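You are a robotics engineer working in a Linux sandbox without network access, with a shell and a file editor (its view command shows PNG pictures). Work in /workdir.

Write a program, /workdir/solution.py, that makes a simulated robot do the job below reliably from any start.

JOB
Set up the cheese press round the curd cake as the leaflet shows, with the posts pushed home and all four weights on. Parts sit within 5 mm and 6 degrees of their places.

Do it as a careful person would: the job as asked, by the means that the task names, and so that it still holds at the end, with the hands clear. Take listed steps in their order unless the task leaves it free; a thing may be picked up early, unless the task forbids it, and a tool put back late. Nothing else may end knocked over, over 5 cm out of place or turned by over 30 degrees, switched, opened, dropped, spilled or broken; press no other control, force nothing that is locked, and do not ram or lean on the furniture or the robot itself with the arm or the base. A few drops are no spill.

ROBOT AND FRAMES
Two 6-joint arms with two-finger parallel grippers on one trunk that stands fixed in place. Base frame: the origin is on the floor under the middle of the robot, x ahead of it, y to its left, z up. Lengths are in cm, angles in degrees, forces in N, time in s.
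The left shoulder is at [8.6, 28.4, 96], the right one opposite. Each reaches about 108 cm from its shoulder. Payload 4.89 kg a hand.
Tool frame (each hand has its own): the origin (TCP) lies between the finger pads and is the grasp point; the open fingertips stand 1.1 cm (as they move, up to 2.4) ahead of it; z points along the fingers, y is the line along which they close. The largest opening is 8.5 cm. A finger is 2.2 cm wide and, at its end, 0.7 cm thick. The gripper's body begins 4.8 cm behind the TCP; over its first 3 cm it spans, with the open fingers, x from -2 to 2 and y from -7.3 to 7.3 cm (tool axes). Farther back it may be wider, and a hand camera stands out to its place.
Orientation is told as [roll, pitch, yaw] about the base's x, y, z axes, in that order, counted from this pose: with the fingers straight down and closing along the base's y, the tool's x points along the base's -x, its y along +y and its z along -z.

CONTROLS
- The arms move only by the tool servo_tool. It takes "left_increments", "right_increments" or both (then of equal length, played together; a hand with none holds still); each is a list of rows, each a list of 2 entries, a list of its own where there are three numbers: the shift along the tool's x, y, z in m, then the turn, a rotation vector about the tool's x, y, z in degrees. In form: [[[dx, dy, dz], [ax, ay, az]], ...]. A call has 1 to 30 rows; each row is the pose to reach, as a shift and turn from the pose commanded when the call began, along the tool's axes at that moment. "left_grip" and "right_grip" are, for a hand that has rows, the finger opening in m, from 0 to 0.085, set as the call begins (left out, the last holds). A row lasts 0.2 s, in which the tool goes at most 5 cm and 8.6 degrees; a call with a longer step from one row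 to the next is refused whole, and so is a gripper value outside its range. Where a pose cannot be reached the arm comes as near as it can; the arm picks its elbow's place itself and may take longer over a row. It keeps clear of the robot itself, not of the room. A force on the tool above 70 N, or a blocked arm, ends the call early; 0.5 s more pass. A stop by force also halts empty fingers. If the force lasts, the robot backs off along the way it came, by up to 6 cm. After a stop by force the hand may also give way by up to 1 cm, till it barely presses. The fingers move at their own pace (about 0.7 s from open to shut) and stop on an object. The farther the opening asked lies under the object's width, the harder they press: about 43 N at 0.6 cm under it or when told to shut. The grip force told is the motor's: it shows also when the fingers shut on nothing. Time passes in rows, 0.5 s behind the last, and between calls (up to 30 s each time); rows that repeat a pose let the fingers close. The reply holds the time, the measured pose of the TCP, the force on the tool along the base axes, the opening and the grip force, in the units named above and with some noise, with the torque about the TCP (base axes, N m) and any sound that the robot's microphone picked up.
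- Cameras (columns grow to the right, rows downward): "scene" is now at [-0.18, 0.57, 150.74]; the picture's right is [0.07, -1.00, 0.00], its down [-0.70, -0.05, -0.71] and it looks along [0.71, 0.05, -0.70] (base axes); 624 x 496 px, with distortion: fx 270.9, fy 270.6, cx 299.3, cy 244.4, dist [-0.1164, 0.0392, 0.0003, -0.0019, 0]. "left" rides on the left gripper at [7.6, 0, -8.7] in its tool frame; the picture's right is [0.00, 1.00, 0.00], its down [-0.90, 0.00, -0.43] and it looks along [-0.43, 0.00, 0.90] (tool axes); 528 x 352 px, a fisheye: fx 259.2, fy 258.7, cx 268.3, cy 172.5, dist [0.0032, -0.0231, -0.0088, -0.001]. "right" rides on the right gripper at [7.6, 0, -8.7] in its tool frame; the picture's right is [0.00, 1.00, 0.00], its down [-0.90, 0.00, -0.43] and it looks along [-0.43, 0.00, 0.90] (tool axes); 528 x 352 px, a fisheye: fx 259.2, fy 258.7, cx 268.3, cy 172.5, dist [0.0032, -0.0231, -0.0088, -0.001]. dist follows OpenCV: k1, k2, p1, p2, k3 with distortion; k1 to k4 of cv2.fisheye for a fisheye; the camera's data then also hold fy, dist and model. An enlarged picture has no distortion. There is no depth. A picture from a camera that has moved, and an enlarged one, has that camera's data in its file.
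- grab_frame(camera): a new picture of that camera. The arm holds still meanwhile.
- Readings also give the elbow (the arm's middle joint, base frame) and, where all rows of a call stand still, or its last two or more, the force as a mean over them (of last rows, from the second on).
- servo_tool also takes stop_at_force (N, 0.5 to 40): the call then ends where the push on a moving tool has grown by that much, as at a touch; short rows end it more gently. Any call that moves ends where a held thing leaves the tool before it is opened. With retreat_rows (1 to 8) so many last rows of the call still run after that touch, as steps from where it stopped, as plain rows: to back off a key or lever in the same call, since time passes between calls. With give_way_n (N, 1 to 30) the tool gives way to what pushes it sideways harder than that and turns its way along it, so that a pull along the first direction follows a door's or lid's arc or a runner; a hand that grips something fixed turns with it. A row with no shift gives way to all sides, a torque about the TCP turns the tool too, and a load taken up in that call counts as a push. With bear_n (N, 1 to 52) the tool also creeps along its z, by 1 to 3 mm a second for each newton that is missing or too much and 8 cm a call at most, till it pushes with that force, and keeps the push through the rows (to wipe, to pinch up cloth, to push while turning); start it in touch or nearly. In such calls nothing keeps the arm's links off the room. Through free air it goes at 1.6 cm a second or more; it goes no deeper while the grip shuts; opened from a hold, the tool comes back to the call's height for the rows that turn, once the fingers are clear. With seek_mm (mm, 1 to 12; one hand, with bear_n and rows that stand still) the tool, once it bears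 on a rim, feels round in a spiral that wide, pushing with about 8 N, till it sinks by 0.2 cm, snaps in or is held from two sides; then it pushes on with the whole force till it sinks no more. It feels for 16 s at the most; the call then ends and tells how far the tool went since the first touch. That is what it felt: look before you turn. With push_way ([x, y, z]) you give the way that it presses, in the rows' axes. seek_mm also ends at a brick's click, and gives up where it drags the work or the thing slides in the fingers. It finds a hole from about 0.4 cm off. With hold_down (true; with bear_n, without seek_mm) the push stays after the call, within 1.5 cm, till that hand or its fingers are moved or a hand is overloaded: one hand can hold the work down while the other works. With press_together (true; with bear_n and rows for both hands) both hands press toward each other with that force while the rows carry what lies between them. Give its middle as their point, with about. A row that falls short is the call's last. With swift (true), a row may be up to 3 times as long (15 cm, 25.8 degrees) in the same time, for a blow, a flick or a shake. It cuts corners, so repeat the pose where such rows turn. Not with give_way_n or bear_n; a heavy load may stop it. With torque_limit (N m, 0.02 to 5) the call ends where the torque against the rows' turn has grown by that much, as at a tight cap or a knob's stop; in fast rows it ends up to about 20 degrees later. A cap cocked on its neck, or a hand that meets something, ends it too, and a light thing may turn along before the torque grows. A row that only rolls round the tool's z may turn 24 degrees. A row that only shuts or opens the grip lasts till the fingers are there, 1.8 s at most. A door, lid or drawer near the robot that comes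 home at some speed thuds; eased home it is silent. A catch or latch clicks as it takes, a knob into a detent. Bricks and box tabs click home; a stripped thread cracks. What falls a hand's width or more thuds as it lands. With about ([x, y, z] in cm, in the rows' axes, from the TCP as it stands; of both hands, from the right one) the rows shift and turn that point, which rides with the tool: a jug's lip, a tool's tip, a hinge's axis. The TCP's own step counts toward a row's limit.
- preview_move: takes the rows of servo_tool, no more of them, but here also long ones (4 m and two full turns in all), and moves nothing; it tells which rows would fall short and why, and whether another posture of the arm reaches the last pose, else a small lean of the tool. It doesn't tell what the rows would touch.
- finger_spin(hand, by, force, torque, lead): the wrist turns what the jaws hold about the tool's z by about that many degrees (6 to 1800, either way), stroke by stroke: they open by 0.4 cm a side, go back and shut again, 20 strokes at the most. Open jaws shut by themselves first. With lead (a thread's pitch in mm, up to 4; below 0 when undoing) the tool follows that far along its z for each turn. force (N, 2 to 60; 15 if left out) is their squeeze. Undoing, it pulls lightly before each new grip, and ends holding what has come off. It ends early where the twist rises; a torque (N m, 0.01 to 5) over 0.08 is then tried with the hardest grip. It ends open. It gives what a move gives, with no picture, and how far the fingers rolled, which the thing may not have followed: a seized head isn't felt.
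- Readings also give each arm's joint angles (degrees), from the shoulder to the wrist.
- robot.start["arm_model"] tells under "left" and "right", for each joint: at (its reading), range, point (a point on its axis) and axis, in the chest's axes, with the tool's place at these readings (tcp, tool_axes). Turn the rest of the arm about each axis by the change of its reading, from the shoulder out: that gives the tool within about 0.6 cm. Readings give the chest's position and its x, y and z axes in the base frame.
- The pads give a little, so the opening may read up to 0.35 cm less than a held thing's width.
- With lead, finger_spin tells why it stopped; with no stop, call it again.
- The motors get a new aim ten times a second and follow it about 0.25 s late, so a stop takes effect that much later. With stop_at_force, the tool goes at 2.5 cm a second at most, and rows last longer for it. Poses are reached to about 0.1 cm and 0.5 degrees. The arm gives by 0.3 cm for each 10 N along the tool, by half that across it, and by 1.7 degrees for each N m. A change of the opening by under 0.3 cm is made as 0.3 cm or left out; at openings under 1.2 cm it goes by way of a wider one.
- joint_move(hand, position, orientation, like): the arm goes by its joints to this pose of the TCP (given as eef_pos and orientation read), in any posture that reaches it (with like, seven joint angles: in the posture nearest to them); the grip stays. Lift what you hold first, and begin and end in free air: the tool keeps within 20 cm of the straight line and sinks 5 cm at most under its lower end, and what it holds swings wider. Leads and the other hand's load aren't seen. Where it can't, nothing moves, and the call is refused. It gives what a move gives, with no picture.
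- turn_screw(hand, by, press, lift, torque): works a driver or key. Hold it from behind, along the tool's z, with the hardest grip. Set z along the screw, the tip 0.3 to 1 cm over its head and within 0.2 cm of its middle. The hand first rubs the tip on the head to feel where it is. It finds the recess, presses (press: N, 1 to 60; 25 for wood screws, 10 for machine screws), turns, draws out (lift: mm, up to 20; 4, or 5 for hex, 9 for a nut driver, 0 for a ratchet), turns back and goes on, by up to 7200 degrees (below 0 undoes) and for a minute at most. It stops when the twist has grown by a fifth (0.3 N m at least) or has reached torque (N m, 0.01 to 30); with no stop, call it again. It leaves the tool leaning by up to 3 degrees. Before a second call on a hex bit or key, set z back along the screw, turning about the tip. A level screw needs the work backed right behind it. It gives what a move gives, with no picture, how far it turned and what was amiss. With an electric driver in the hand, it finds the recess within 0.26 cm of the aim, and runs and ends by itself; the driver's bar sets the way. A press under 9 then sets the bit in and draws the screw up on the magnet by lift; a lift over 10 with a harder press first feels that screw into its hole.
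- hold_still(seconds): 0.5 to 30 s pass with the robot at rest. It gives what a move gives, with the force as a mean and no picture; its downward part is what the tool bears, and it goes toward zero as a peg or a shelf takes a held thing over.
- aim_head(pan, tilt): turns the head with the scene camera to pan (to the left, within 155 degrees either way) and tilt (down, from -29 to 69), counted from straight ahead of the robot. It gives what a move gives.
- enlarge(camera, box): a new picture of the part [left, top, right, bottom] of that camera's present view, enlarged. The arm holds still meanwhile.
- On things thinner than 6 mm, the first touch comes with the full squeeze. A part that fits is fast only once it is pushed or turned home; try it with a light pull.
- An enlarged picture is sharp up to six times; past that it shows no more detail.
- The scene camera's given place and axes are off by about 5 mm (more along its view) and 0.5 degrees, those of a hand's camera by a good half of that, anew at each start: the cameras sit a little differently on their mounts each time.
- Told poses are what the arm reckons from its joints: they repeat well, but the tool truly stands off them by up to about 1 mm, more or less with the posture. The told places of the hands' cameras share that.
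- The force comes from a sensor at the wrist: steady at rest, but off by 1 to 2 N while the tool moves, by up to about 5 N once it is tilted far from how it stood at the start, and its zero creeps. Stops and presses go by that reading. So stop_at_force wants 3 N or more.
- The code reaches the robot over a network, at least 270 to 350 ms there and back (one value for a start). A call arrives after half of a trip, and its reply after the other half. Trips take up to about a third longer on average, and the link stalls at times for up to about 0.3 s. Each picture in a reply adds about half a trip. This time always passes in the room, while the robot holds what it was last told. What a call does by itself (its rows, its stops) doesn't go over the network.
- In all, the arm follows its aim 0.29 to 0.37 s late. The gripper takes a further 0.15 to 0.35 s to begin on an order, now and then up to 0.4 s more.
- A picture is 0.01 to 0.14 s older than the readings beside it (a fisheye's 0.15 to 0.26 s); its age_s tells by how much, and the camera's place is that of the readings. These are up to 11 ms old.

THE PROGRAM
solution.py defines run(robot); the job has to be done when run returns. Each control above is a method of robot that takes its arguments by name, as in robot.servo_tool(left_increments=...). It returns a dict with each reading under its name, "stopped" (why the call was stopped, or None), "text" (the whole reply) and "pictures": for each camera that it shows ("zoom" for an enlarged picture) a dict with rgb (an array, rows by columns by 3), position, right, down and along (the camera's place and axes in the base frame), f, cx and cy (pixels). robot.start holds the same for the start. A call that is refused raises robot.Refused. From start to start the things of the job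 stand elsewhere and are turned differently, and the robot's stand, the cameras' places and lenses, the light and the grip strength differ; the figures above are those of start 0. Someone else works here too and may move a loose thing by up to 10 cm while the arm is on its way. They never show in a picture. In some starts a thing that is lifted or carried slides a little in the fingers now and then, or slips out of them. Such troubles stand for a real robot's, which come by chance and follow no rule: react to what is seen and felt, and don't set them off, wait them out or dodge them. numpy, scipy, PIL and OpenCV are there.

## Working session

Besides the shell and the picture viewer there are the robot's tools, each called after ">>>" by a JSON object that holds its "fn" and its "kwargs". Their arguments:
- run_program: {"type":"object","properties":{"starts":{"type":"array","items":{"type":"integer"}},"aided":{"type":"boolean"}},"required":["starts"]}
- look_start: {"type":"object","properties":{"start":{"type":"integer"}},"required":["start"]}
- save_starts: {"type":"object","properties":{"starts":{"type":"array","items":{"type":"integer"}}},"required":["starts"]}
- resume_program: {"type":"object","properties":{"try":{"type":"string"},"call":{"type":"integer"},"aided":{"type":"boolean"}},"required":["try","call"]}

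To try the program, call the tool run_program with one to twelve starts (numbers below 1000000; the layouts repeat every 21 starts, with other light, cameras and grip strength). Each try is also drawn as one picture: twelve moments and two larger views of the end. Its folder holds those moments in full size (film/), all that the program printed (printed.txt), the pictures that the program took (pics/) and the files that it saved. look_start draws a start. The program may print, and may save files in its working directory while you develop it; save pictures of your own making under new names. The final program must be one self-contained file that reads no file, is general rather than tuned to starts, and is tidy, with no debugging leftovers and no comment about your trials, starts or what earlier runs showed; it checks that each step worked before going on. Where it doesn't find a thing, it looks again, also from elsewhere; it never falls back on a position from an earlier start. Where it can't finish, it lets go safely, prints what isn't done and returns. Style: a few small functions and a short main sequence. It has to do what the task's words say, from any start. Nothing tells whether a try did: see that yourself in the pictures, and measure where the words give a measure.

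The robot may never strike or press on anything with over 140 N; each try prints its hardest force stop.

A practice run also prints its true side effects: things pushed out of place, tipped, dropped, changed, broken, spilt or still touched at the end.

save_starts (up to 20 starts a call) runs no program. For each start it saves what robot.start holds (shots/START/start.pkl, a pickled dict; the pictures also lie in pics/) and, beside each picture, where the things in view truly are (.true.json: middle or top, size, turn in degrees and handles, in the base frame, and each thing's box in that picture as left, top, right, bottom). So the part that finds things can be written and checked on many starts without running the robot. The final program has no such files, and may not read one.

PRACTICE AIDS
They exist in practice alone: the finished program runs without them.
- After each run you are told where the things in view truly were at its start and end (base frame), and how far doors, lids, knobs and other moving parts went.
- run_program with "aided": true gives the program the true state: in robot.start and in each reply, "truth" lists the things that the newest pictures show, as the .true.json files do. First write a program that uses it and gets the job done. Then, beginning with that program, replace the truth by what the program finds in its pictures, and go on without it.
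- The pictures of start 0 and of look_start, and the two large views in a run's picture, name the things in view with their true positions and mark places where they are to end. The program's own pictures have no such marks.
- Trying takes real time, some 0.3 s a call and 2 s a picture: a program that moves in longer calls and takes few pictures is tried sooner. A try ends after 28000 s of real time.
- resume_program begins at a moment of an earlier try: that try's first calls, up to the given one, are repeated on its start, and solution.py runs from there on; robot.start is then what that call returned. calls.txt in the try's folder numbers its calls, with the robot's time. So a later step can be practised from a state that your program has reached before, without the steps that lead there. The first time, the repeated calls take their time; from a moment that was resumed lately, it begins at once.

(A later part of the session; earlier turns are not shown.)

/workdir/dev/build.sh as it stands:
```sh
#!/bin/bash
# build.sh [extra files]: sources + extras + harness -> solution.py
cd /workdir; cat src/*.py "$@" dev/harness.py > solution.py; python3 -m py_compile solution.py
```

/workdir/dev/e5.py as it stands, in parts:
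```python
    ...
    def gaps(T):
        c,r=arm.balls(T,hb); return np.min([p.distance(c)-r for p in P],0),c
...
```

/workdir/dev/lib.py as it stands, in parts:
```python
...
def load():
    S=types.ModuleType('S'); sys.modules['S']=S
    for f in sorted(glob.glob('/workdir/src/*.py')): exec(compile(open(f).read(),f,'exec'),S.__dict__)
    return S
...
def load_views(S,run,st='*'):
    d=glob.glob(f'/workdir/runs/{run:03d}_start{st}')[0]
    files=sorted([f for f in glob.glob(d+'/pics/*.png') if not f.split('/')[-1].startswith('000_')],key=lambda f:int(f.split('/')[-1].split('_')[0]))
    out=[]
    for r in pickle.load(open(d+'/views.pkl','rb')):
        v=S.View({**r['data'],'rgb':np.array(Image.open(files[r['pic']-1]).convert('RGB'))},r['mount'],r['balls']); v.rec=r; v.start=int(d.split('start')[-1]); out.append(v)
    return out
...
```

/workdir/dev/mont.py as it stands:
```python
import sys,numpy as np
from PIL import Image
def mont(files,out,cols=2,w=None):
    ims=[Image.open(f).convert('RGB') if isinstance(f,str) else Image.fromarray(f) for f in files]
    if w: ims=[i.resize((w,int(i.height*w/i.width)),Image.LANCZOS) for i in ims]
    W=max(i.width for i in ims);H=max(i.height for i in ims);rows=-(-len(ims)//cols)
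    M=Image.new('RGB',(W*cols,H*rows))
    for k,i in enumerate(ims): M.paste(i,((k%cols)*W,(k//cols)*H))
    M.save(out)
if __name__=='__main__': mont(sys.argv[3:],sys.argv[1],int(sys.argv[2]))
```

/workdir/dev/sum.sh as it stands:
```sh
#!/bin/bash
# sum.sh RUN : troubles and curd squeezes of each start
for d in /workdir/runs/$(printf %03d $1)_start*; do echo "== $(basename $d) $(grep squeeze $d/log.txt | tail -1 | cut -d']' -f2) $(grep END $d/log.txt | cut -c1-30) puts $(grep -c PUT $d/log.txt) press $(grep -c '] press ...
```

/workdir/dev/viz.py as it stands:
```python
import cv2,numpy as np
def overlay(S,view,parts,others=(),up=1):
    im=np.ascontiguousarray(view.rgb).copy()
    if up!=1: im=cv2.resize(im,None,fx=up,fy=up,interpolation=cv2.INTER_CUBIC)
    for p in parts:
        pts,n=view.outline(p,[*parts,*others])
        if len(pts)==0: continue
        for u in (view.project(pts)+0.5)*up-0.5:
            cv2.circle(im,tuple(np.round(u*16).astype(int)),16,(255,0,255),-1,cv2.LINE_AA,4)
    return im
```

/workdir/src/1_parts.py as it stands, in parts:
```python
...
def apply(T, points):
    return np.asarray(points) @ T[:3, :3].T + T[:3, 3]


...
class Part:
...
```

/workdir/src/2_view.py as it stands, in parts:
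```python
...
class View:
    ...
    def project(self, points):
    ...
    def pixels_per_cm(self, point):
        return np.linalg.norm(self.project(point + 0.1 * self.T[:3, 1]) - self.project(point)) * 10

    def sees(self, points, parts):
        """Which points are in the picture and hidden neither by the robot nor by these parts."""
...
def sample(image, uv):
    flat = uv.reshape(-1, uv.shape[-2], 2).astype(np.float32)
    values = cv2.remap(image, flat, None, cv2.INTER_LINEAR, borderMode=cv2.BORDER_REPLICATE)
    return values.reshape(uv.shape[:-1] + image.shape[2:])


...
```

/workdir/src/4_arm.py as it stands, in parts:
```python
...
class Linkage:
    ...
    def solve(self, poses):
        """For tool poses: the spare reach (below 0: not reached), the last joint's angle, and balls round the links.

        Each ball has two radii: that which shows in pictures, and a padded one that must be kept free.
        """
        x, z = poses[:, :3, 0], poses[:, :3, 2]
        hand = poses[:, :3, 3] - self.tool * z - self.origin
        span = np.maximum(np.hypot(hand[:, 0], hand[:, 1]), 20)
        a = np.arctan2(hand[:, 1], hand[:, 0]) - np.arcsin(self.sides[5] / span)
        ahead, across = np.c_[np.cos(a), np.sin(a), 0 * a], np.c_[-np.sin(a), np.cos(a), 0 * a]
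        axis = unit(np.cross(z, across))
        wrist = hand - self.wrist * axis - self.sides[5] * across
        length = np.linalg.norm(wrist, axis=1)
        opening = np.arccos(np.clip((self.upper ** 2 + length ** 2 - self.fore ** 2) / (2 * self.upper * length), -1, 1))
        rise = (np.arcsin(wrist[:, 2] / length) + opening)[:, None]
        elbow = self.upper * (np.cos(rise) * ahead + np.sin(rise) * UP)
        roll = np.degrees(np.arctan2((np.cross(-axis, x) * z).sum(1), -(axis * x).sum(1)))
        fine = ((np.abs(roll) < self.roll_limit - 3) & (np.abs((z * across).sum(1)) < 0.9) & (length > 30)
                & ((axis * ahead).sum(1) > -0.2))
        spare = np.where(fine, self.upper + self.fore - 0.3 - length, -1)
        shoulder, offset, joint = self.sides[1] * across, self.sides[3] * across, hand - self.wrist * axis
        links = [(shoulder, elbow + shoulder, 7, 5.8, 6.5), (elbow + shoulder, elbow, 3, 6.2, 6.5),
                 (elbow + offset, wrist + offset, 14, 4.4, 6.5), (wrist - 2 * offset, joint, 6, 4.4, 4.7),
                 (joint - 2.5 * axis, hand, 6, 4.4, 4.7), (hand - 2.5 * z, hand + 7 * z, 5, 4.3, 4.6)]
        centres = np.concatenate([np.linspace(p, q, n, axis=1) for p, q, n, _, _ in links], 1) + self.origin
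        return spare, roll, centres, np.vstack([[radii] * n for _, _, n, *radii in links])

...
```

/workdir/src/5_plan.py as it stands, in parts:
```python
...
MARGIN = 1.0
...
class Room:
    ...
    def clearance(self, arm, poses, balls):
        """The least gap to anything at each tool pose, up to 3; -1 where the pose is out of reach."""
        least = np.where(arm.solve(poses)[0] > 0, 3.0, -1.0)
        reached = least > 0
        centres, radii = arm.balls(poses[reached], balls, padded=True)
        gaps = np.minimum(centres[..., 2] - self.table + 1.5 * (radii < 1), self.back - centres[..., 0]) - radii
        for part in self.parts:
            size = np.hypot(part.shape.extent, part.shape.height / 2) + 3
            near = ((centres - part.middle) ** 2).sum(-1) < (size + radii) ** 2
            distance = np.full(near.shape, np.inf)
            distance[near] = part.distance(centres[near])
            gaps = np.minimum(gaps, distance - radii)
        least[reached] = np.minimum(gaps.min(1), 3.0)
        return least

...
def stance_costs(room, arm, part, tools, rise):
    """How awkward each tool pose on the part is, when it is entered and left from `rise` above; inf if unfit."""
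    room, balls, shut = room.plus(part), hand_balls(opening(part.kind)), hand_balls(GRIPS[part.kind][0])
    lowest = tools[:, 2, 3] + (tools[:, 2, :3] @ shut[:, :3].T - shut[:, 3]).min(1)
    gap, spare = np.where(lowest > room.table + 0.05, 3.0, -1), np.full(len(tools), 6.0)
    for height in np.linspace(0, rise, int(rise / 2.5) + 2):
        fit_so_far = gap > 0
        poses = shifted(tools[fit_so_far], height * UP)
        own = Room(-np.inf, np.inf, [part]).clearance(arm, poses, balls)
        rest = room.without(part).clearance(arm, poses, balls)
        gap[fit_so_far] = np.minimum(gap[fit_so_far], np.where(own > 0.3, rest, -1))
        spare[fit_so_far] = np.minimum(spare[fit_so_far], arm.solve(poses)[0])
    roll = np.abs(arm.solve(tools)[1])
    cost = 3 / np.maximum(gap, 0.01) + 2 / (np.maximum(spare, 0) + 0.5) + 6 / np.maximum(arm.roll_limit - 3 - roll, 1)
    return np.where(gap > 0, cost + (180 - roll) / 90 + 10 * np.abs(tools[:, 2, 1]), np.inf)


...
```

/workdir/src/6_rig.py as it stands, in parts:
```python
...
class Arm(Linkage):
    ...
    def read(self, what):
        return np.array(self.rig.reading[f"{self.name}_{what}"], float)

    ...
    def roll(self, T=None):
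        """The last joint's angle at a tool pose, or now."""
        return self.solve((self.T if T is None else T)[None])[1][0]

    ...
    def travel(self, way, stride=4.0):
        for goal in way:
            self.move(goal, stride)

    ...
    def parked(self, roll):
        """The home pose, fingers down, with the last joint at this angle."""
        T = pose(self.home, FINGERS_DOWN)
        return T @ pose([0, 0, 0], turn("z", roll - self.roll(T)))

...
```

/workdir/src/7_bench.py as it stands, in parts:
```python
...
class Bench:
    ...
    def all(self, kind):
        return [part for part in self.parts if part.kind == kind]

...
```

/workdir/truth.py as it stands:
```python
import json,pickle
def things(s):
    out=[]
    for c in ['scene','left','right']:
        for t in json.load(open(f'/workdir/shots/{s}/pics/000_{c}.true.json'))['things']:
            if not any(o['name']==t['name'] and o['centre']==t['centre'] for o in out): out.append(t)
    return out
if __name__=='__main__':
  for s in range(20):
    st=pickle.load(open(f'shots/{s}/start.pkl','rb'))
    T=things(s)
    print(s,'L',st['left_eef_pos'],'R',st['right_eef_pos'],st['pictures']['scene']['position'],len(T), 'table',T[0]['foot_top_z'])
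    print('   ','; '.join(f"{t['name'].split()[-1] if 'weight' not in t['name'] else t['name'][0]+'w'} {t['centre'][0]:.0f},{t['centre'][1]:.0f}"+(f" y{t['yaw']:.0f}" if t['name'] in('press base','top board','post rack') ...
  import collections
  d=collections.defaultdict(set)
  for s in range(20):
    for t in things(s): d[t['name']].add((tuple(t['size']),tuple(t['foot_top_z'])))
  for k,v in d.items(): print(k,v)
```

View /workdir/runs/040_start3/film.png

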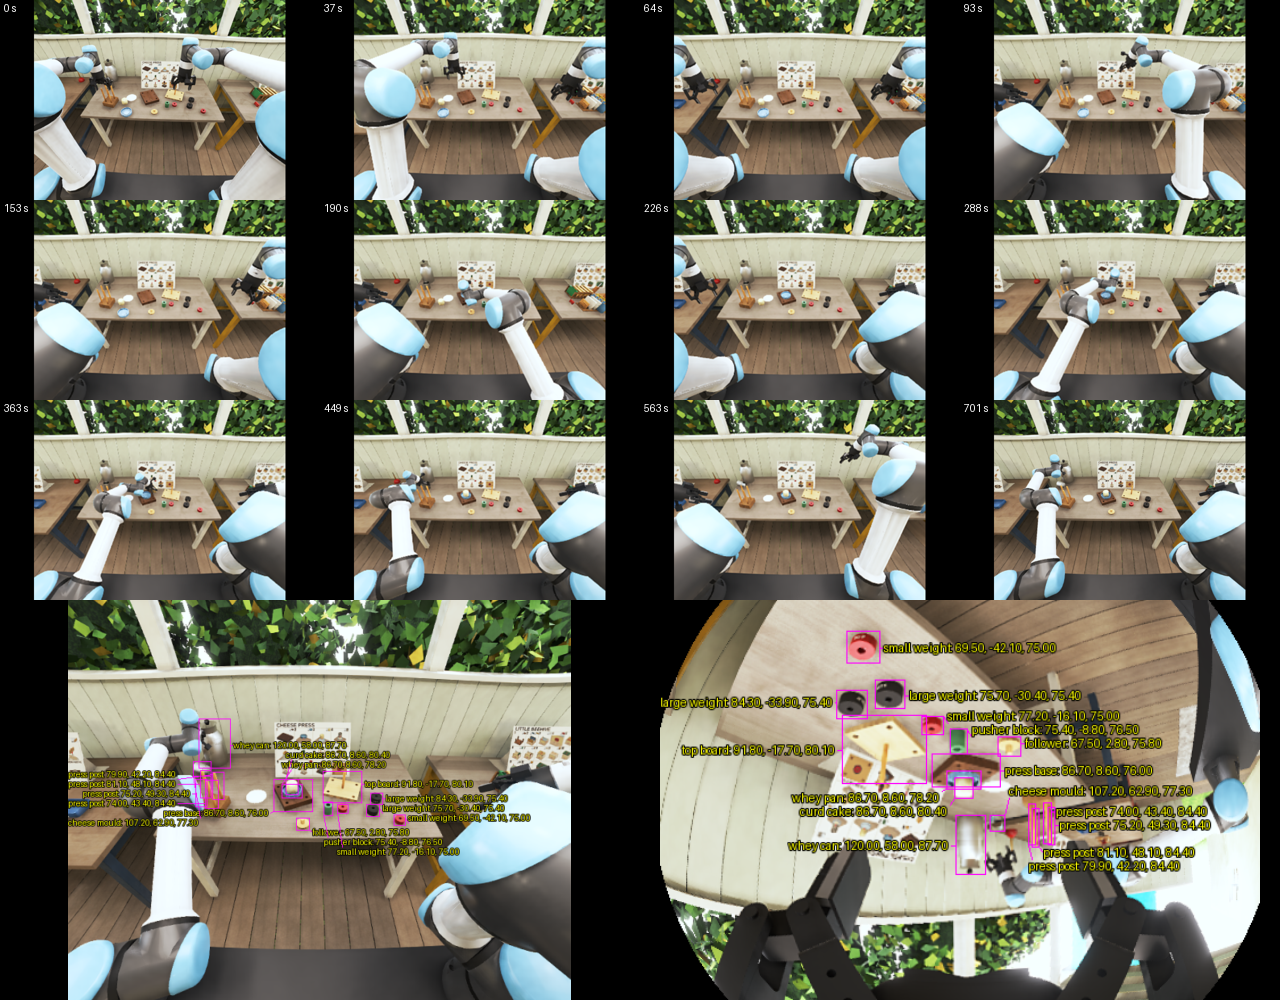

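```bash
cd /workdir; python3 - <<'E'
def sub(f,a,b):
    s=open(f).read(); assert s.count(a)==1,(f,a,s.count(a)); open(f,'w').write(s.replace(a,b))
sub('src/4_arm.py','self.upper + self.fore - 0.3 - length, -1)','self.upper + self.fore - 0.3 - length, -9)')
sub('src/5_plan.py','''        """The least gap to anything at each tool pose, up to 3; -1 where the pose is out of reach."""
        least = np.where(arm.solve(poses)[0] > 0, 3.0, -1.0)
        reached = least > 0
''','''        """The least gap to anything at each tool pose, up to 3. The end of the arm's reach counts as a gap of MARGIN."""
        least = np.minimum(arm.solve(poses)[0] + MARGIN, 3.0)
        reached = least > -0.5
''')
sub('src/5_plan.py','least[reached] = np.minimum(gaps.min(1), 3.0)','least[reached] = np.minimum(gaps.min(1), least[reached])')
sub('src/5_plan.py','''        fit_so_far = gap > 0
''','''        fit_so_far = (gap > 0) & (spare > 0)
''')
sub('src/5_plan.py','''    return np.where(gap > 0, cost + (180 - roll) / 90 + 10 * np.abs(tools[:, 2, 1]), np.inf)''','''    return np.where((gap > 0) & (spare > 0), cost + (180 - roll) / 90 + 10 * np.abs(tools[:, 2, 1]), np.inf)''')
E
cat dev/plantest.py; time python3 dev/plantest.py $(seq 0 19) 2>&1 | tail -30
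```

```text
from lib import *
import time
S=load(); S.log=lambda *a:None
LEAF={0:(102,11),1:(106,1),2:(106.5,2),3:(102,1),4:(107,-3),5:(111,-8),6:(99.5,-22),7:(108,-10),8:(104,6),9:(105,-9),10:(107,-6),11:(107,-4),12:(102,2),13:(109,-6),14:(106,-11),15:(111,3),16:(109,-9),17:(108,4),18:(109,-2),19:(108,0)}
for s in map(int,sys.argv[1:]):
    st=start(s); parts=true_parts(S,things(s))
    R=S.turn('y',-58); parts.append(S.Part('leaflet',S.pose(np.array([*LEAF[s],74])+15.3*R[:,0],R)))
    rig=types.SimpleNamespace(arms=[S.Linkage(st['arm_model'][h],np.array(st['chest position'])) for h in('left','right')])
    b=S.Bench(rig); b.loose=parts; out=[]; t0=time.time()
    job=S.Job.__new__(S.Job); job.rig,job.bench=rig,b; _=0
    for step in S.STEPS:
        seat=S.Seat(b,*step)
        for k in range(3):
            try: p,arm,g,place=job.choose(seat)
            except S.Trouble: out.append(seat.kind.upper()+'!!!'); p=[p for p in b.loose if p.kind==seat.kind][0]; p.T=seat.T; break
            gap=b.room.without(p).clearance(arm,(p.T@g)[None],S.hand_balls(S.opening(p.kind)))[0]
            out.append(f"{p.kind[:2]}:{'LR'[rig.arms.index(arm)]}{180-S.lean(g):.0f}"+(f"/{gap:.1f}" if gap<1 else '')+('' if place is seat else f"RELAY{(place.T[:2,3]-p.at[:2]).round()}"))
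            p.T=place.T
            if place is seat: break
        b.loose.remove(p); b.seated.append(p)
    print(s,' '.join(out),round(time.time()-t0),flush=True)
0 pa:R39 cu:L53 mo:L39 fo:R39 bl:L39 po:L39 po:L39 po:L39 po:L39 bo:R39 la:L39 la:R39 sm:R39 sm:L39 6
1 pa:R39 cu:L39 mo:L39 fo:R39 bl:L39 po:L39 po:L39 po:L39 po:L39 bo:R39 la:L39 la:L39 sm:R39 sm:R39 6
2 pa:L39 cu:L39 mo:L39 fo:L39 bl:L39 po:L39 po:L39 po:L39 po:L39 bo:R24 la:L39 la:R39 sm:L39 sm:R39 6
3 pa:R39 cu:L39 mo:L39 fo:L39 bl:L39 po:L39 po:L39 po:L39 po:L39 bo:R39 la:R39 la:R39 sm:R39 sm:L39 6
4 pa:R39 cu:L39 mo:L39 fo:L39 bl:R39 po:L39 po:L39 po:L39 po:L39 bo:R39 la:R39 la:R39 sm:R39 sm:R39 6
5 pa:R39 cu:L39 mo:R39 fo:R39 bl:R39 po:L39 po:L39 po:L39 po:L39 bo:R39RELAY[ 0. -2.] bo:R39 la:R39 la:R39 sm:R39 sm:R39 7
6 pa:R39 cu:L46/0.6 mo:R39 fo:R39 bl:R39 po:L46 po:L39 po:L39 po:L39 bo:R39 la:R39 la:R39 sm:R39 sm:R39 6
7 pa:R39 cu:L32 mo:L39 fo:R39 bl:L39 po:L39 po:L39 po:L39 po:L39 bo:R39 la:R39 la:R39 sm:R39 sm:R39 7
8 pa:R39 cu:L15 mo:R39 fo:L39 bl:R39 po:L39 po:L39 po:L39 po:L39 bo:R39 la:R39 la:R39 sm:R39 sm:R39 7
9 pa:L39 cu:L39 mo:L39 fo:L39 bl:R39 po:L39 po:L39 po:L39 po:L39 bo:R39 la:R39 la:R39/0.8 sm:R39 sm:R39 7
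10 pa:R39 cu:L39 mo:L39 fo:R39 bl:R39 po:L39 po:L39 po:L39 po:L39 bo:R39 la:R39 la:L39 sm:L39 sm:R39 6
11 pa:R39 cu:L39 mo:R39 fo:R39 bl:R39 po:L39 po:L39 po:L39 po:L39 bo:R39 la:R39 la:R39 sm:R39 sm:R39 6
12 pa:R39 cu:R39 mo:L39 fo:R39 bl:R39 po:L39 po:L39 po:L39 po:L39 bo:R39 la:L39 la:R39 sm:R39 sm:R39 6
13 pa:L39 cu:L39 mo:L39 fo:R39 bl:L39 po:L39 po:L39 po:L39 po:L39 bo:R39 la:R39 la:R39 sm:R39 sm:R39 6
14 pa:R39 cu:R39 mo:L53/0.8 fo:R39 bl:R39 po:L60 po:L39 po:L60 po:L39 bo:R39 la:R39 la:R39 sm:R39 sm:R39 6
15 pa:L39 cu:L15/0.9 mo:L39 fo:L39 bl:L39 po:L39 po:L39 po:L39 po:L39 bo:R39 la:L39 la:L39 sm:R39 sm:R39 6
16 pa:R39 cu:L39 mo:L39 fo:R39 bl:R39 po:L46 po:L39 po:L39 po:L39 bo:R24RELAY[-4.  2.] bo:R39 la:R39 la:R39 sm:L39 sm:R39 9
17 pa:L39 cu:L39 mo:L53 fo:R39 bl:L24 po:L39 po:L39 po:L39 po:L39 bo:R39 la:L39 la:R39 sm:R39 sm:R39 6
18 pa:L39 cu:L39 mo:R39 fo:R39 bl:L39 po:L53 po:L39 po:L39 po:L39 bo:R39 la:R39 la:R39 sm:R39 sm:R39 6
19 pa:R39 cu:L46 mo:R39 fo:R39 bl:R39 po:L60 po:L39 po:L39 po:L39 bo:R39 la:R39 la:R39 sm:R39 sm:R39 5
real	2m7.895s
user	2m7.944s
sys	0m0.084s
```

```bash
cd /workdir; dev/build.sh; cp -r src bak/src_041
```

```text
(no output)
```

>>> {"fn": "run_program", "kwargs": {"starts": [21,22,25,29,30,31]}}

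```text
start 21: the program ran to its end; ended at 1344 s after 606 calls; force stops 0; side effects: none; picture: runs/041_start21/film.png
truly, at the start (base frame, cm): press base middle [85.9, 7.6, 76.0], turned -91.0 degrees; whey pan middle [71.5, 29.2, 75.0], turned 86.0 degrees; curd cake middle [96.9, 38.0, 76.5], turned -106.0 degrees; cheese mould middle [104.2, 57.2, 77.7], turned 101.0 degrees; follower middle [66.3, 10.0, 75.8], turned 15.0 degrees; pusher block middle [72.1, 18.4, 76.5], turned 69.0 degrees; top board middle [91.0, -18.4, 80.1], turned -86.0 degrees; large weight middle [68.7, -14.9, 75.4], turned -170.0 degrees; large weight middle [80.0, -33.8, 75.4], turned 74.0 degrees; small weight middle [74.0, -0.1, 75.0], turned -96.0 degrees; small weight middle [65.4, -2.4, 75.0], turned 80.0 degrees; press post middle [77.6, 50.5, 84.4], turned -125.0 degrees; press post middle [82.5, 47.0, 84.4], turned -125.0 degrees; press post middle [74.1, 45.6, 84.4], turned -125.0 degrees; press post middle [79.0, 42.1, 84.4], turned -125.0 degrees; post rack middle [78.3, 46.3, 76.2], turned -125.0 degrees
truly, at the end (base frame, cm): press base middle [85.9, 7.6, 76.0], turned -91.0 degrees; whey pan middle [86.0, 7.6, 78.2], turned 66.0 degrees; curd cake middle [86.0, 7.6, 80.4], turned -144.0 degrees; cheese mould middle [86.1, 7.7, 81.3], turned 69.0 degrees; follower middle [86.1, 7.8, 84.7], turned 14.0 degrees; pusher block middle [86.1, 7.7, 86.6], turned 62.0 degrees; top board middle [85.9, 7.6, 95.2], turned -91.0 degrees; large weight middle [85.9, 7.6, 92.0], turned -153.0 degrees; large weight middle [85.9, 7.6, 94.8], turned 103.0 degrees; small weight middle [85.9, 7.6, 99.3], turned -90.0 degrees; small weight middle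 [85.9, 7.6, 97.2], turned 91.0 degrees; press post middle [90.9, 1.0, 84.6], turned -163.0 degrees; press post middle [80.7, 1.1, 84.6], turned -157.0 degrees; press post middle [91.1, 14.2, 84.6], turned -151.0 degrees; press post middle [80.9, 14.3, 84.6], turned -145.0 degrees
The cheese press is set up.

start 22: the program ran to its end; ended at 1324 s after 595 calls; force stops 0; side effects: none; picture: runs/041_start22/film.png
truly, at the start (base frame, cm): press base middle [87.1, 6.3, 76.0], turned 89.0 degrees; whey pan middle [70.6, 22.5, 75.0], turned 12.0 degrees; curd cake middle [99.6, 13.6, 76.5], turned 77.0 degrees; cheese mould middle [68.9, 38.4, 77.7], turned 103.0 degrees; follower middle [70.8, 1.1, 75.8], turned -93.0 degrees; pusher block middle [68.2, -9.2, 76.5], turned 2.0 degrees; top board middle [85.8, -18.9, 80.1], turned 4.0 degrees; large weight middle [69.1, -18.5, 75.4], turned 57.0 degrees; large weight middle [71.2, -32.9, 75.4], turned -98.0 degrees; small weight middle [71.7, -41.2, 75.0], turned 127.0 degrees; small weight middle [84.3, -33.0, 75.0], turned 57.0 degrees; press post middle [83.4, 44.9, 84.4], turned -88.0 degrees; press post middle [89.4, 45.1, 84.4], turned -88.0 degrees; press post middle [83.6, 38.9, 84.4], turned -88.0 degrees; press post middle [89.6, 39.1, 84.4], turned -88.0 degrees; post rack middle [86.5, 42.0, 76.2], turned -88.0 degrees
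truly, at the end (base frame, cm): press base middle [87.1, 6.3, 76.0], turned 89.0 degrees; whey pan middle [87.1, 6.3, 78.2], turned -2.0 degrees; curd cake middle [87.1, 6.3, 80.4], turned 70.0 degrees; cheese mould middle [87.2, 6.4, 81.3], turned 78.0 degrees; follower middle [87.1, 6.5, 84.7], turned -82.0 degrees; pusher block middle [87.1, 6.5, 86.6], turned 14.0 degrees; top board middle [87.1, 6.2, 95.2], turned 89.0 degrees; large weight middle [87.1, 6.2, 92.0], turned 74.0 degrees; large weight middle [87.1, 6.2, 94.8], turned -75.0 degrees; small weight middle [87.0, 6.2, 97.2], turned 157.0 degrees; small weight middle [87.0, 6.3, 99.3], turned 86.0 degrees; press post middle [92.3, 12.8, 84.6], turned -109.0 degrees; press post middle [82.1, 13.0, 84.6], turned -109.0 degrees; press post middle [92.1, -0.4, 84.6], turned -114.0 degrees; press post middle [81.9, -0.2, 84.6], turned -115.0 degrees
The cheese press is set up.

start 25: the program ran to its end; ended at 1307 s after 613 calls; force stops 0; side effects: none; picture: runs/041_start25/film.png
truly, at the start (base frame, cm): press base middle [80.1, -6.5, 76.0], turned -93.0 degrees; whey pan middle [70.0, 11.6, 75.0], turned 95.0 degrees; curd cake middle [93.6, 17.8, 76.9], turned -104.0 degrees; cheese mould middle [69.5, 35.5, 77.7], turned -126.0 degrees; follower middle [66.7, 0.8, 75.8], turned -70.0 degrees; pusher block middle [97.5, -8.8, 76.5], turned 74.0 degrees; top board middle [93.4, -34.7, 80.1], turned -82.0 degrees; large weight middle [74.8, -30.3, 75.4], turned 89.0 degrees; large weight middle [62.5, -18.7, 75.4], turned -139.0 degrees; small weight middle [77.0, -38.1, 75.0], turned 117.0 degrees; small weight middle [78.7, -22.4, 75.0], turned -171.0 degrees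; press post middle [84.5, 37.0, 84.4], turned -102.0 degrees; press post middle [90.3, 35.8, 84.4], turned -102.0 degrees; press post middle [83.2, 31.1, 84.4], turned -102.0 degrees; press post middle [89.1, 29.9, 84.4], turned -102.0 degrees; post rack middle [86.8, 33.5, 76.2], turned -102.0 degrees
truly, at the end (base frame, cm): press base middle [80.1, -6.5, 76.0], turned -93.0 degrees; whey pan middle [80.2, -6.5, 78.2], turned 82.0 degrees; curd cake middle [80.1, -6.5, 80.4], turned -131.0 degrees; cheese mould middle [80.1, -6.6, 81.3], turned -154.0 degrees; follower middle [80.1, -6.5, 84.7], turned -67.0 degrees; pusher block middle [80.0, -6.5, 86.6], turned 72.0 degrees; top board middle [80.1, -6.5, 95.2], turned -93.0 degrees; large weight middle [80.2, -6.5, 94.8], turned 97.0 degrees; large weight middle [80.1, -6.5, 92.0], turned -126.0 degrees; small weight middle [80.1, -6.4, 97.2], turned 137.0 degrees; small weight middle [80.1, -6.5, 99.3], turned -157.0 degrees; press post middle [84.8, -13.4, 84.6], turned -136.0 degrees; press post middle [74.6, -12.8, 84.6], turned -135.0 degrees; press post middle [85.6, -0.2, 84.6], turned -124.0 degrees; press post middle [75.4, 0.4, 84.6], turned -124.0 degrees
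The cheese press is set up.

start 29: the program ran to its end; ended at 1215 s after 593 calls; force stops 0; side effects: none; picture: runs/041_start29/film.png
truly, at the start (base frame, cm): press base middle [79.6, -5.7, 76.0], turned -82.0 degrees; whey pan middle [70.0, 13.7, 75.0], turned 58.0 degrees; curd cake middle [92.9, 36.2, 76.5], turned 48.0 degrees; cheese mould middle [66.0, 29.9, 77.7], turned 68.0 degrees; follower middle [97.0, 8.3, 75.8], turned -119.0 degrees; pusher block middle [69.5, -28.5, 76.5], turned -52.0 degrees; top board middle [93.1, -32.4, 80.1], turned -87.0 degrees; large weight middle [66.3, -17.5, 75.4], turned 96.0 degrees; large weight middle [85.3, -48.5, 75.4], turned -105.0 degrees; small weight middle [71.9, -39.7, 75.0], turned -88.0 degrees; small weight middle [67.1, -50.3, 75.0], turned -129.0 degrees; press post middle [78.8, 38.0, 84.4], turned -122.0 degrees; press post middle [83.9, 34.8, 84.4], turned -122.0 degrees; press post middle [75.6, 32.9, 84.4], turned -122.0 degrees; press post middle [80.6, 29.7, 84.4], turned -122.0 degrees; post rack middle [79.7, 33.8, 76.2], turned -122.0 degrees
truly, at the end (base frame, cm): press base middle [79.6, -5.7, 76.0], turned -82.0 degrees; whey pan middle [79.6, -5.6, 78.2], turned 41.0 degrees; curd cake middle [79.6, -5.6, 80.4], turned 14.0 degrees; cheese mould middle [79.6, -5.6, 81.3], turned 42.0 degrees; follower middle [79.6, -5.6, 84.7], turned -129.0 degrees; pusher block middle [79.6, -5.5, 86.6], turned -37.0 degrees; top board middle [79.6, -5.6, 95.2], turned -82.0 degrees; large weight middle [79.5, -5.5, 92.0], turned 96.0 degrees; large weight middle [79.5, -5.5, 94.8], turned -73.0 degrees; small weight middle [79.5, -5.5, 99.3], turned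 -61.0 degrees; small weight middle [79.5, -5.5, 97.2], turned -97.0 degrees; press post middle [83.7, 1.6, 84.6], turned -151.0 degrees; press post middle [73.6, 0.1, 84.6], turned -147.0 degrees; press post middle [85.6, -11.5, 84.6], turned -144.0 degrees; press post middle [75.5, -12.9, 84.6], turned -153.0 degrees
The cheese press is set up.

start 30: the program ran to its end; ended at 1437 s after 663 calls; force stops 0; side effects: none; picture: runs/041_start30/film.png
truly, at the start (base frame, cm): press base middle [78.0, 1.1, 76.0], turned -92.0 degrees; whey pan middle [70.6, 17.9, 75.0], turned -91.0 degrees; curd cake middle [95.6, 8.6, 76.5], turned -36.0 degrees; cheese mould middle [73.5, 30.6, 77.7], turned 108.0 degrees; follower middle [72.3, -14.8, 75.8], turned 98.0 degrees; pusher block middle [66.1, 5.3, 76.5], turned 28.0 degrees; top board middle [90.1, -32.4, 80.1], turned -88.0 degrees; large weight middle [93.7, -3.4, 75.4], turned 53.0 degrees; large weight middle [67.5, -24.5, 75.4], turned 126.0 degrees; small weight middle [95.7, -17.9, 75.0], turned -50.0 degrees; small weight middle [94.7, -46.9, 75.0], turned -64.0 degrees; press post middle [80.9, 46.3, 84.4], turned -91.0 degrees; press post middle [86.9, 46.3, 84.4], turned -91.0 degrees; press post middle [80.8, 40.3, 84.4], turned -91.0 degrees; press post middle [86.8, 40.3, 84.4], turned -91.0 degrees; post rack middle [83.9, 43.3, 76.2], turned -91.0 degrees
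truly, at the end (base frame, cm): press base middle [78.0, 1.1, 76.0], turned -92.0 degrees; whey pan middle [78.0, 1.1, 78.2], turned -97.0 degrees; cheese mould middle [78.0, 1.0, 81.3], turned 88.0 degrees; follower middle [78.0, 1.0, 84.7], turned 108.0 degrees; pusher block middle [78.0, 1.1, 86.6], turned 19.0 degrees; top board middle [78.0, 1.2, 95.2], turned -92.0 degrees; large weight middle [77.9, 1.2, 94.8], turned 33.0 degrees; large weight middle [78.0, 1.2, 92.0], turned 148.0 degrees; small weight middle [78.0, 1.2, 97.2], turned -35.0 degrees; small weight middle [78.0, 1.2, 99.3], turned -26.0 degrees; press post middle [82.9, -5.7, 84.6], turned -129.0 degrees; press post middle [72.7, -5.3, 84.6], turned -128.0 degrees; press post middle [83.4, 7.5, 84.6], turned -116.0 degrees; press post middle [73.2, 7.9, 84.6], turned -116.0 degrees
Trouble with the small weight: the small weight is not where it was seen.
The cheese press is set up.

start 31: the program ran to its end; ended at 1503 s after 664 calls; force stops 0; side effects: none; picture: runs/041_start31/film.png
truly, at the start (base frame, cm): press base middle [90.1, 3.2, 76.0], turned -54.0 degrees; whey pan middle [67.9, 21.9, 75.0], turned 94.0 degrees; curd cake middle [83.4, 20.4, 77.2], turned -141.0 degrees; cheese mould middle [68.3, 40.6, 77.7], turned 46.0 degrees; follower middle [71.5, -5.1, 75.8], turned -83.0 degrees; pusher block middle [66.3, 11.4, 76.5], turned -149.0 degrees; top board middle [90.1, -23.8, 80.1], turned -94.0 degrees; large weight middle [75.6, -21.5, 75.4], turned -108.0 degrees; large weight middle [73.9, -33.1, 75.4], turned -95.0 degrees; small weight middle [66.1, -33.2, 75.0], turned 10.0 degrees; small weight middle [71.2, -48.0, 75.0],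 turned -26.0 degrees; press post middle [85.8, 40.5, 84.4], turned -109.0 degrees; press post middle [91.5, 38.6, 84.4], turned -109.0 degrees; press post middle [83.8, 34.8, 84.4], turned -109.0 degrees; press post middle [89.5, 32.9, 84.4], turned -109.0 degrees; post rack middle [87.7, 36.7, 76.2], turned -109.0 degrees
truly, at the end (base frame, cm): press base middle [90.1, 3.2, 76.0], turned -54.0 degrees; whey pan middle [90.1, 3.3, 78.2], turned 76.0 degrees; curd cake middle [90.0, 3.2, 80.4], turned -148.0 degrees; cheese mould middle [90.0, 3.2, 81.3], turned 22.0 degrees; follower middle [90.0, 3.2, 84.7], turned -90.0 degrees; pusher block middle [90.0, 3.2, 86.6], turned -168.0 degrees; top board middle [90.1, 3.2, 95.2], turned -55.0 degrees; large weight middle [90.1, 3.3, 94.8], turned -90.0 degrees; large weight middle [90.1, 3.1, 92.0], turned -58.0 degrees; small weight middle [90.1, 3.2, 97.2], turned 38.0 degrees; small weight middle [90.2, 3.2, 99.3], turned 4.0 degrees; press post middle [90.4, 11.5, 84.6], turned -131.0 degrees; press post middle [82.1, 5.6, 84.6], turned -133.0 degrees; press post middle [98.1, 0.8, 84.6], turned -133.0 degrees; press post middle [89.8, -5.1, 84.6], turned -139.0 degrees
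Trouble with the small weight: the right arm did not get to its goal: stopped in row 9 (right hand): the held thing left the tool; the commanded pose is now the measured one.
The cheese press is set up.
```

```bash
cd /workdir; dev/sum.sh 41 200 | grep -v least
```

```text
== 041_start21  squeeze 4.95 2.75 [606 1341.1] END cpu 93.909404 puts 14 press 42
== 041_start22  squeeze 5.02 2.15 [595 1321.4] END cpu 85.805261 puts 14 press 42
== 041_start25  squeeze 4.97 2.55 [613 1303.7] END cpu 83.148129 puts 14 press 42
== 041_start29  squeeze 4.79 3.95 [593 1212.2] END cpu 81.631428 puts 14 press 42
== 041_start30  squeeze 4.72 3.65 [663 1434.3] END cpu 91.057380 puts 14 press 42
[542 1132.8] TROUBLE the small weight is not where it was seen
[581 1249.8] sought heights [('small weight', [103.0, -41.5, 74.8], 0, 0.94)] MISSING [] 9
== 041_start31  squeeze 4.96 2.48 [664 1500.2] END cpu 91.177352 puts 14 press 42
[585 1291.1] TROUBLE the right arm  9 (right hand): the held thing left the tool
[625 1416.0] sought heights [('small weight', [71.0, -48.8, 74.9], 0, 0.95)] MISSING [] 1
```

View /workdir/runs/041_start31/film.png

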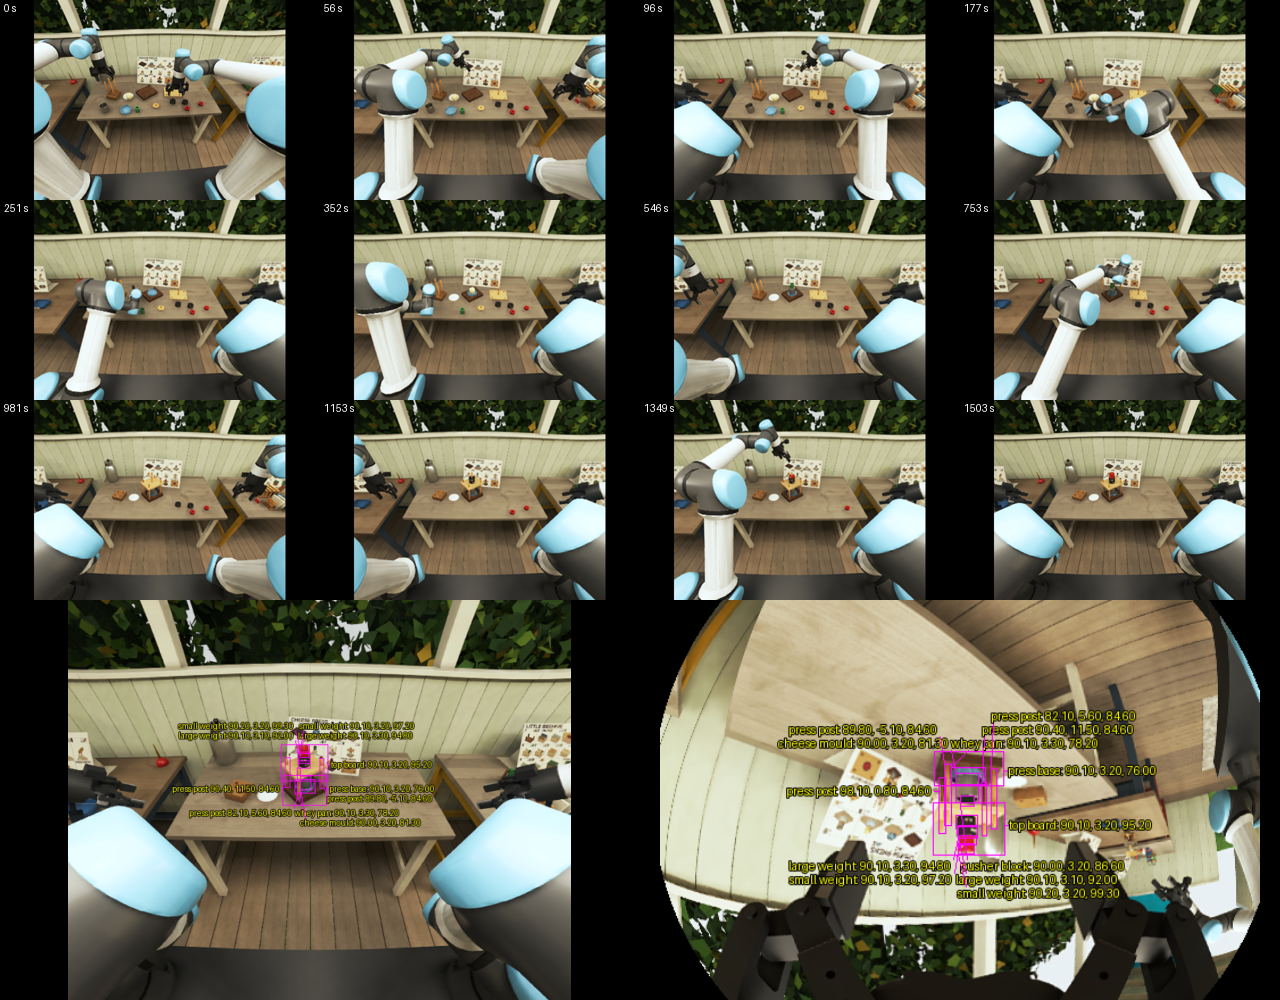

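```bash
cd /workdir; cat > /tmp/leaf.py <<'E'
import sys; sys.path.insert(0,'/workdir/dev')
from lib import *
S=load(); ims=[]
for run,st in ((41,21),(41,22),(41,25),(41,29),(41,30),(41,31)):
    vs=load_views(S,run,st)
    L=[S.Part(k,T) for k,T in vs[12].rec['parts'] if k=='leaflet'][0]
    u,w=np.meshgrid(np.linspace(22,-22,660),np.linspace(15.8,-15.8,470))
    P=S.apply(L.T,np.stack([w,u,0*u],-1))
    best=max(vs,key=lambda v:v.sees(P[::40,::40].reshape(-1,3),[]).mean()**4*min(v.pixels_per_cm(L.at),25)*(1+(v.rec['camera']!='scene')))
    ims.append(S.sample(best.rgb,best.project(P)))
mont(ims,'pics/m.png',2,660)
E
python3 /tmp/leaf.py; ls pics | grep -i leaf
```

```text
(no output)
```

View /workdir/pics/m.png

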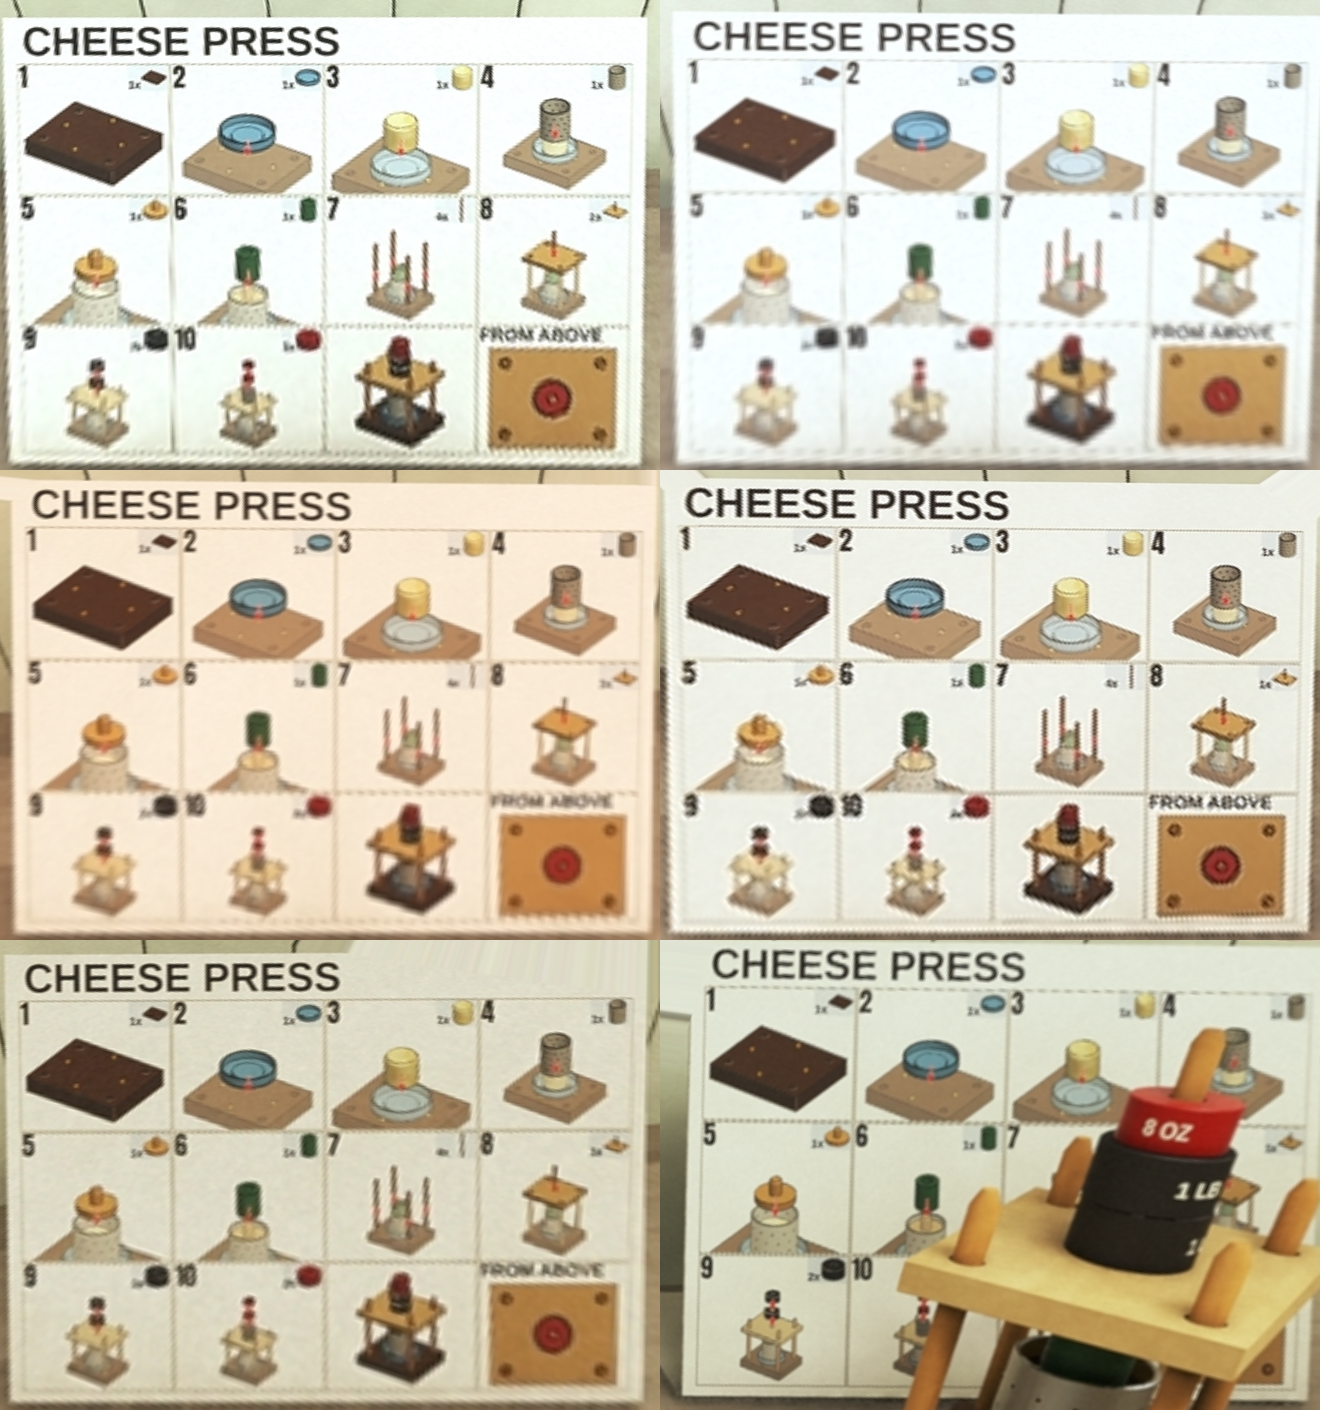

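```bash
cd /workdir; awk 'length>120{print FILENAME":"FNR": "$0}' src/*.py; python3 -m pyflakes --version 2>/dev/null; cat src/*.py | grep -n -B3 -A2 '^# -----' | cut -c1-80
```

```text
src/4_arm.py:68:         opening = np.arccos(np.clip((self.upper ** 2 + length ** 2 - self.fore ** 2) / (2 * self.upper * length), -1, 1))
src/5_plan.py:52:         """The least gap to anything at each tool pose, up to 3. The end of the arm's reach counts as a gap of MARGIN."""
src/6_rig.py:110:         self.travel([self.parked(r) for r in np.linspace(self.roll(), roll, int(abs(roll - self.roll()) / 150) + 2)[1:]])
13-    """A step did not go as planned."""
14-
15-
16:# ---------------------------------------------------------------- poses
17-
18-def pose(position, rotation=np.eye(3)):
--
55-    return np.c_[centre[0] + radius * np.cos(a), centre[1] + radius * np.sin(
56-
57-
58:# ---------------------------------------------------------------- the parts
59-
60-class Shape:
--
209-        return self.shape.distance(apply(np.linalg.inv(self.T @ self.squash)
210-
211-
212:# ---------------------------------------------------------------- pictures 
213-
214-class View:
--
366-    offset, weight, scale = edge_offsets(view, points, normals, 2 * reach)
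367-    return np.mean((weight > 0) & (np.abs(offset) < max(1.0, reach * scale))
368-
369:# ---------------------------------------------------------------- finding t
370-
371-# Bounds of log red/green, log green/blue and log brightness, against the ta
--
568-            break
569-    return found
570-
571:# ---------------------------------------------------------------- the arms
572-
573-FINGERS_DOWN = np.diag([-1.0, 1.0, -1.0])
--
655-        return np.concatenate([centres, riding], 1), np.r_[radii[:, int(padd
656-
657-
658:# ---------------------------------------------------------------- planning
659-
660-# Width between the fingers, height of their lowest corner on the part, and 
--
805-    return None
806-
807-
808:# ---------------------------------------------------------------- driving t
809-
810-CAMERA_PLACE = np.array([7.6, 0.0, -8.65])
--
974-        return self.view(camera, self.call("enlarge", camera=camera, box=box
975-
976-
977:# ---------------------------------------------------------------- keeping t
978-
979-THINGS = ["leaflet", "base", "rack", *["post"] * 4, "board", "pan", "block",
--
1182-        return share
1183-
1184-
1185:# ---------------------------------------------------------------- the job
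1186-
1187-# The leaflet's order: the part, the part that bears it and how far above t
```

```bash
cd /workdir; python3 - <<'E'
def sub(f,a,b):
    s=open(f).read(); assert s.count(a)==1,(f,a,s.count(a)); open(f,'w').write(s.replace(a,b))
sub('src/4_arm.py','''        opening = np.arccos(np.clip((self.upper ** 2 + length ** 2 - self.fore ** 2) / (2 * self.upper * length), -1, 1))
        rise = (np.arcsin(wrist[:, 2] / length) + opening)[:, None]
''','''        cosine = (self.upper ** 2 + length ** 2 - self.fore ** 2) / (2 * self.upper * length)
        rise = (np.arcsin(wrist[:, 2] / length) + np.arccos(np.clip(cosine, -1, 1)))[:, None]
''')
sub('src/5_plan.py','''up to 3. The end of the arm's reach counts as a gap of MARGIN."""''','''up to 3. The end of the arm's reach counts as MARGIN."""''')
sub('src/6_rig.py','''        self.travel([self.parked(r) for r in np.linspace(self.roll(), roll, int(abs(roll - self.roll()) / 150) + 2)[1:]])
''','''        stages = np.linspace(self.roll(), roll, int(abs(roll - self.roll()) / 150) + 2)[1:]
        self.travel([self.parked(stage) for stage in stages])
''')
for f in ('src/3_find.py','src/4_arm.py'):
    s=open(f).read(); open(f,'w').write('\n\n'+s.lstrip('\n'))
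E
cat src/*.py > /tmp/all.py; awk 'length>120' /tmp/all.py | wc -l; python3 - <<'E'
import ast,re
s=open('/tmp/all.py').read(); t=ast.parse(s)
names=[n.name for n in ast.walk(t) if isinstance(n,(ast.FunctionDef,ast.ClassDef))]+[x.id for n in t.body if isinstance(n,ast.Assign) for x in n.targets]
print('unused',[n for n in names if len(re.findall(r'\b'+n+r'\b',s))<2])
print(sorted(((n.end_lineno-n.lineno+1,n.name) for n in ast.walk(t) if isinstance(n,ast.FunctionDef)),reverse=True)[:8], len(s.split('\n')))
print(re.findall(r'\n\n\n\n',s))
E
dev/build.sh
```

```text
0
unused ['run']
[(34, 'edges'), (32, 'route'), (32, 'fit'), (26, 'solve'), (22, 'measure'), (21, 'snap'), (21, 'put'), (20, 'take_stock')] 1440
['\n\n\n\n']
```

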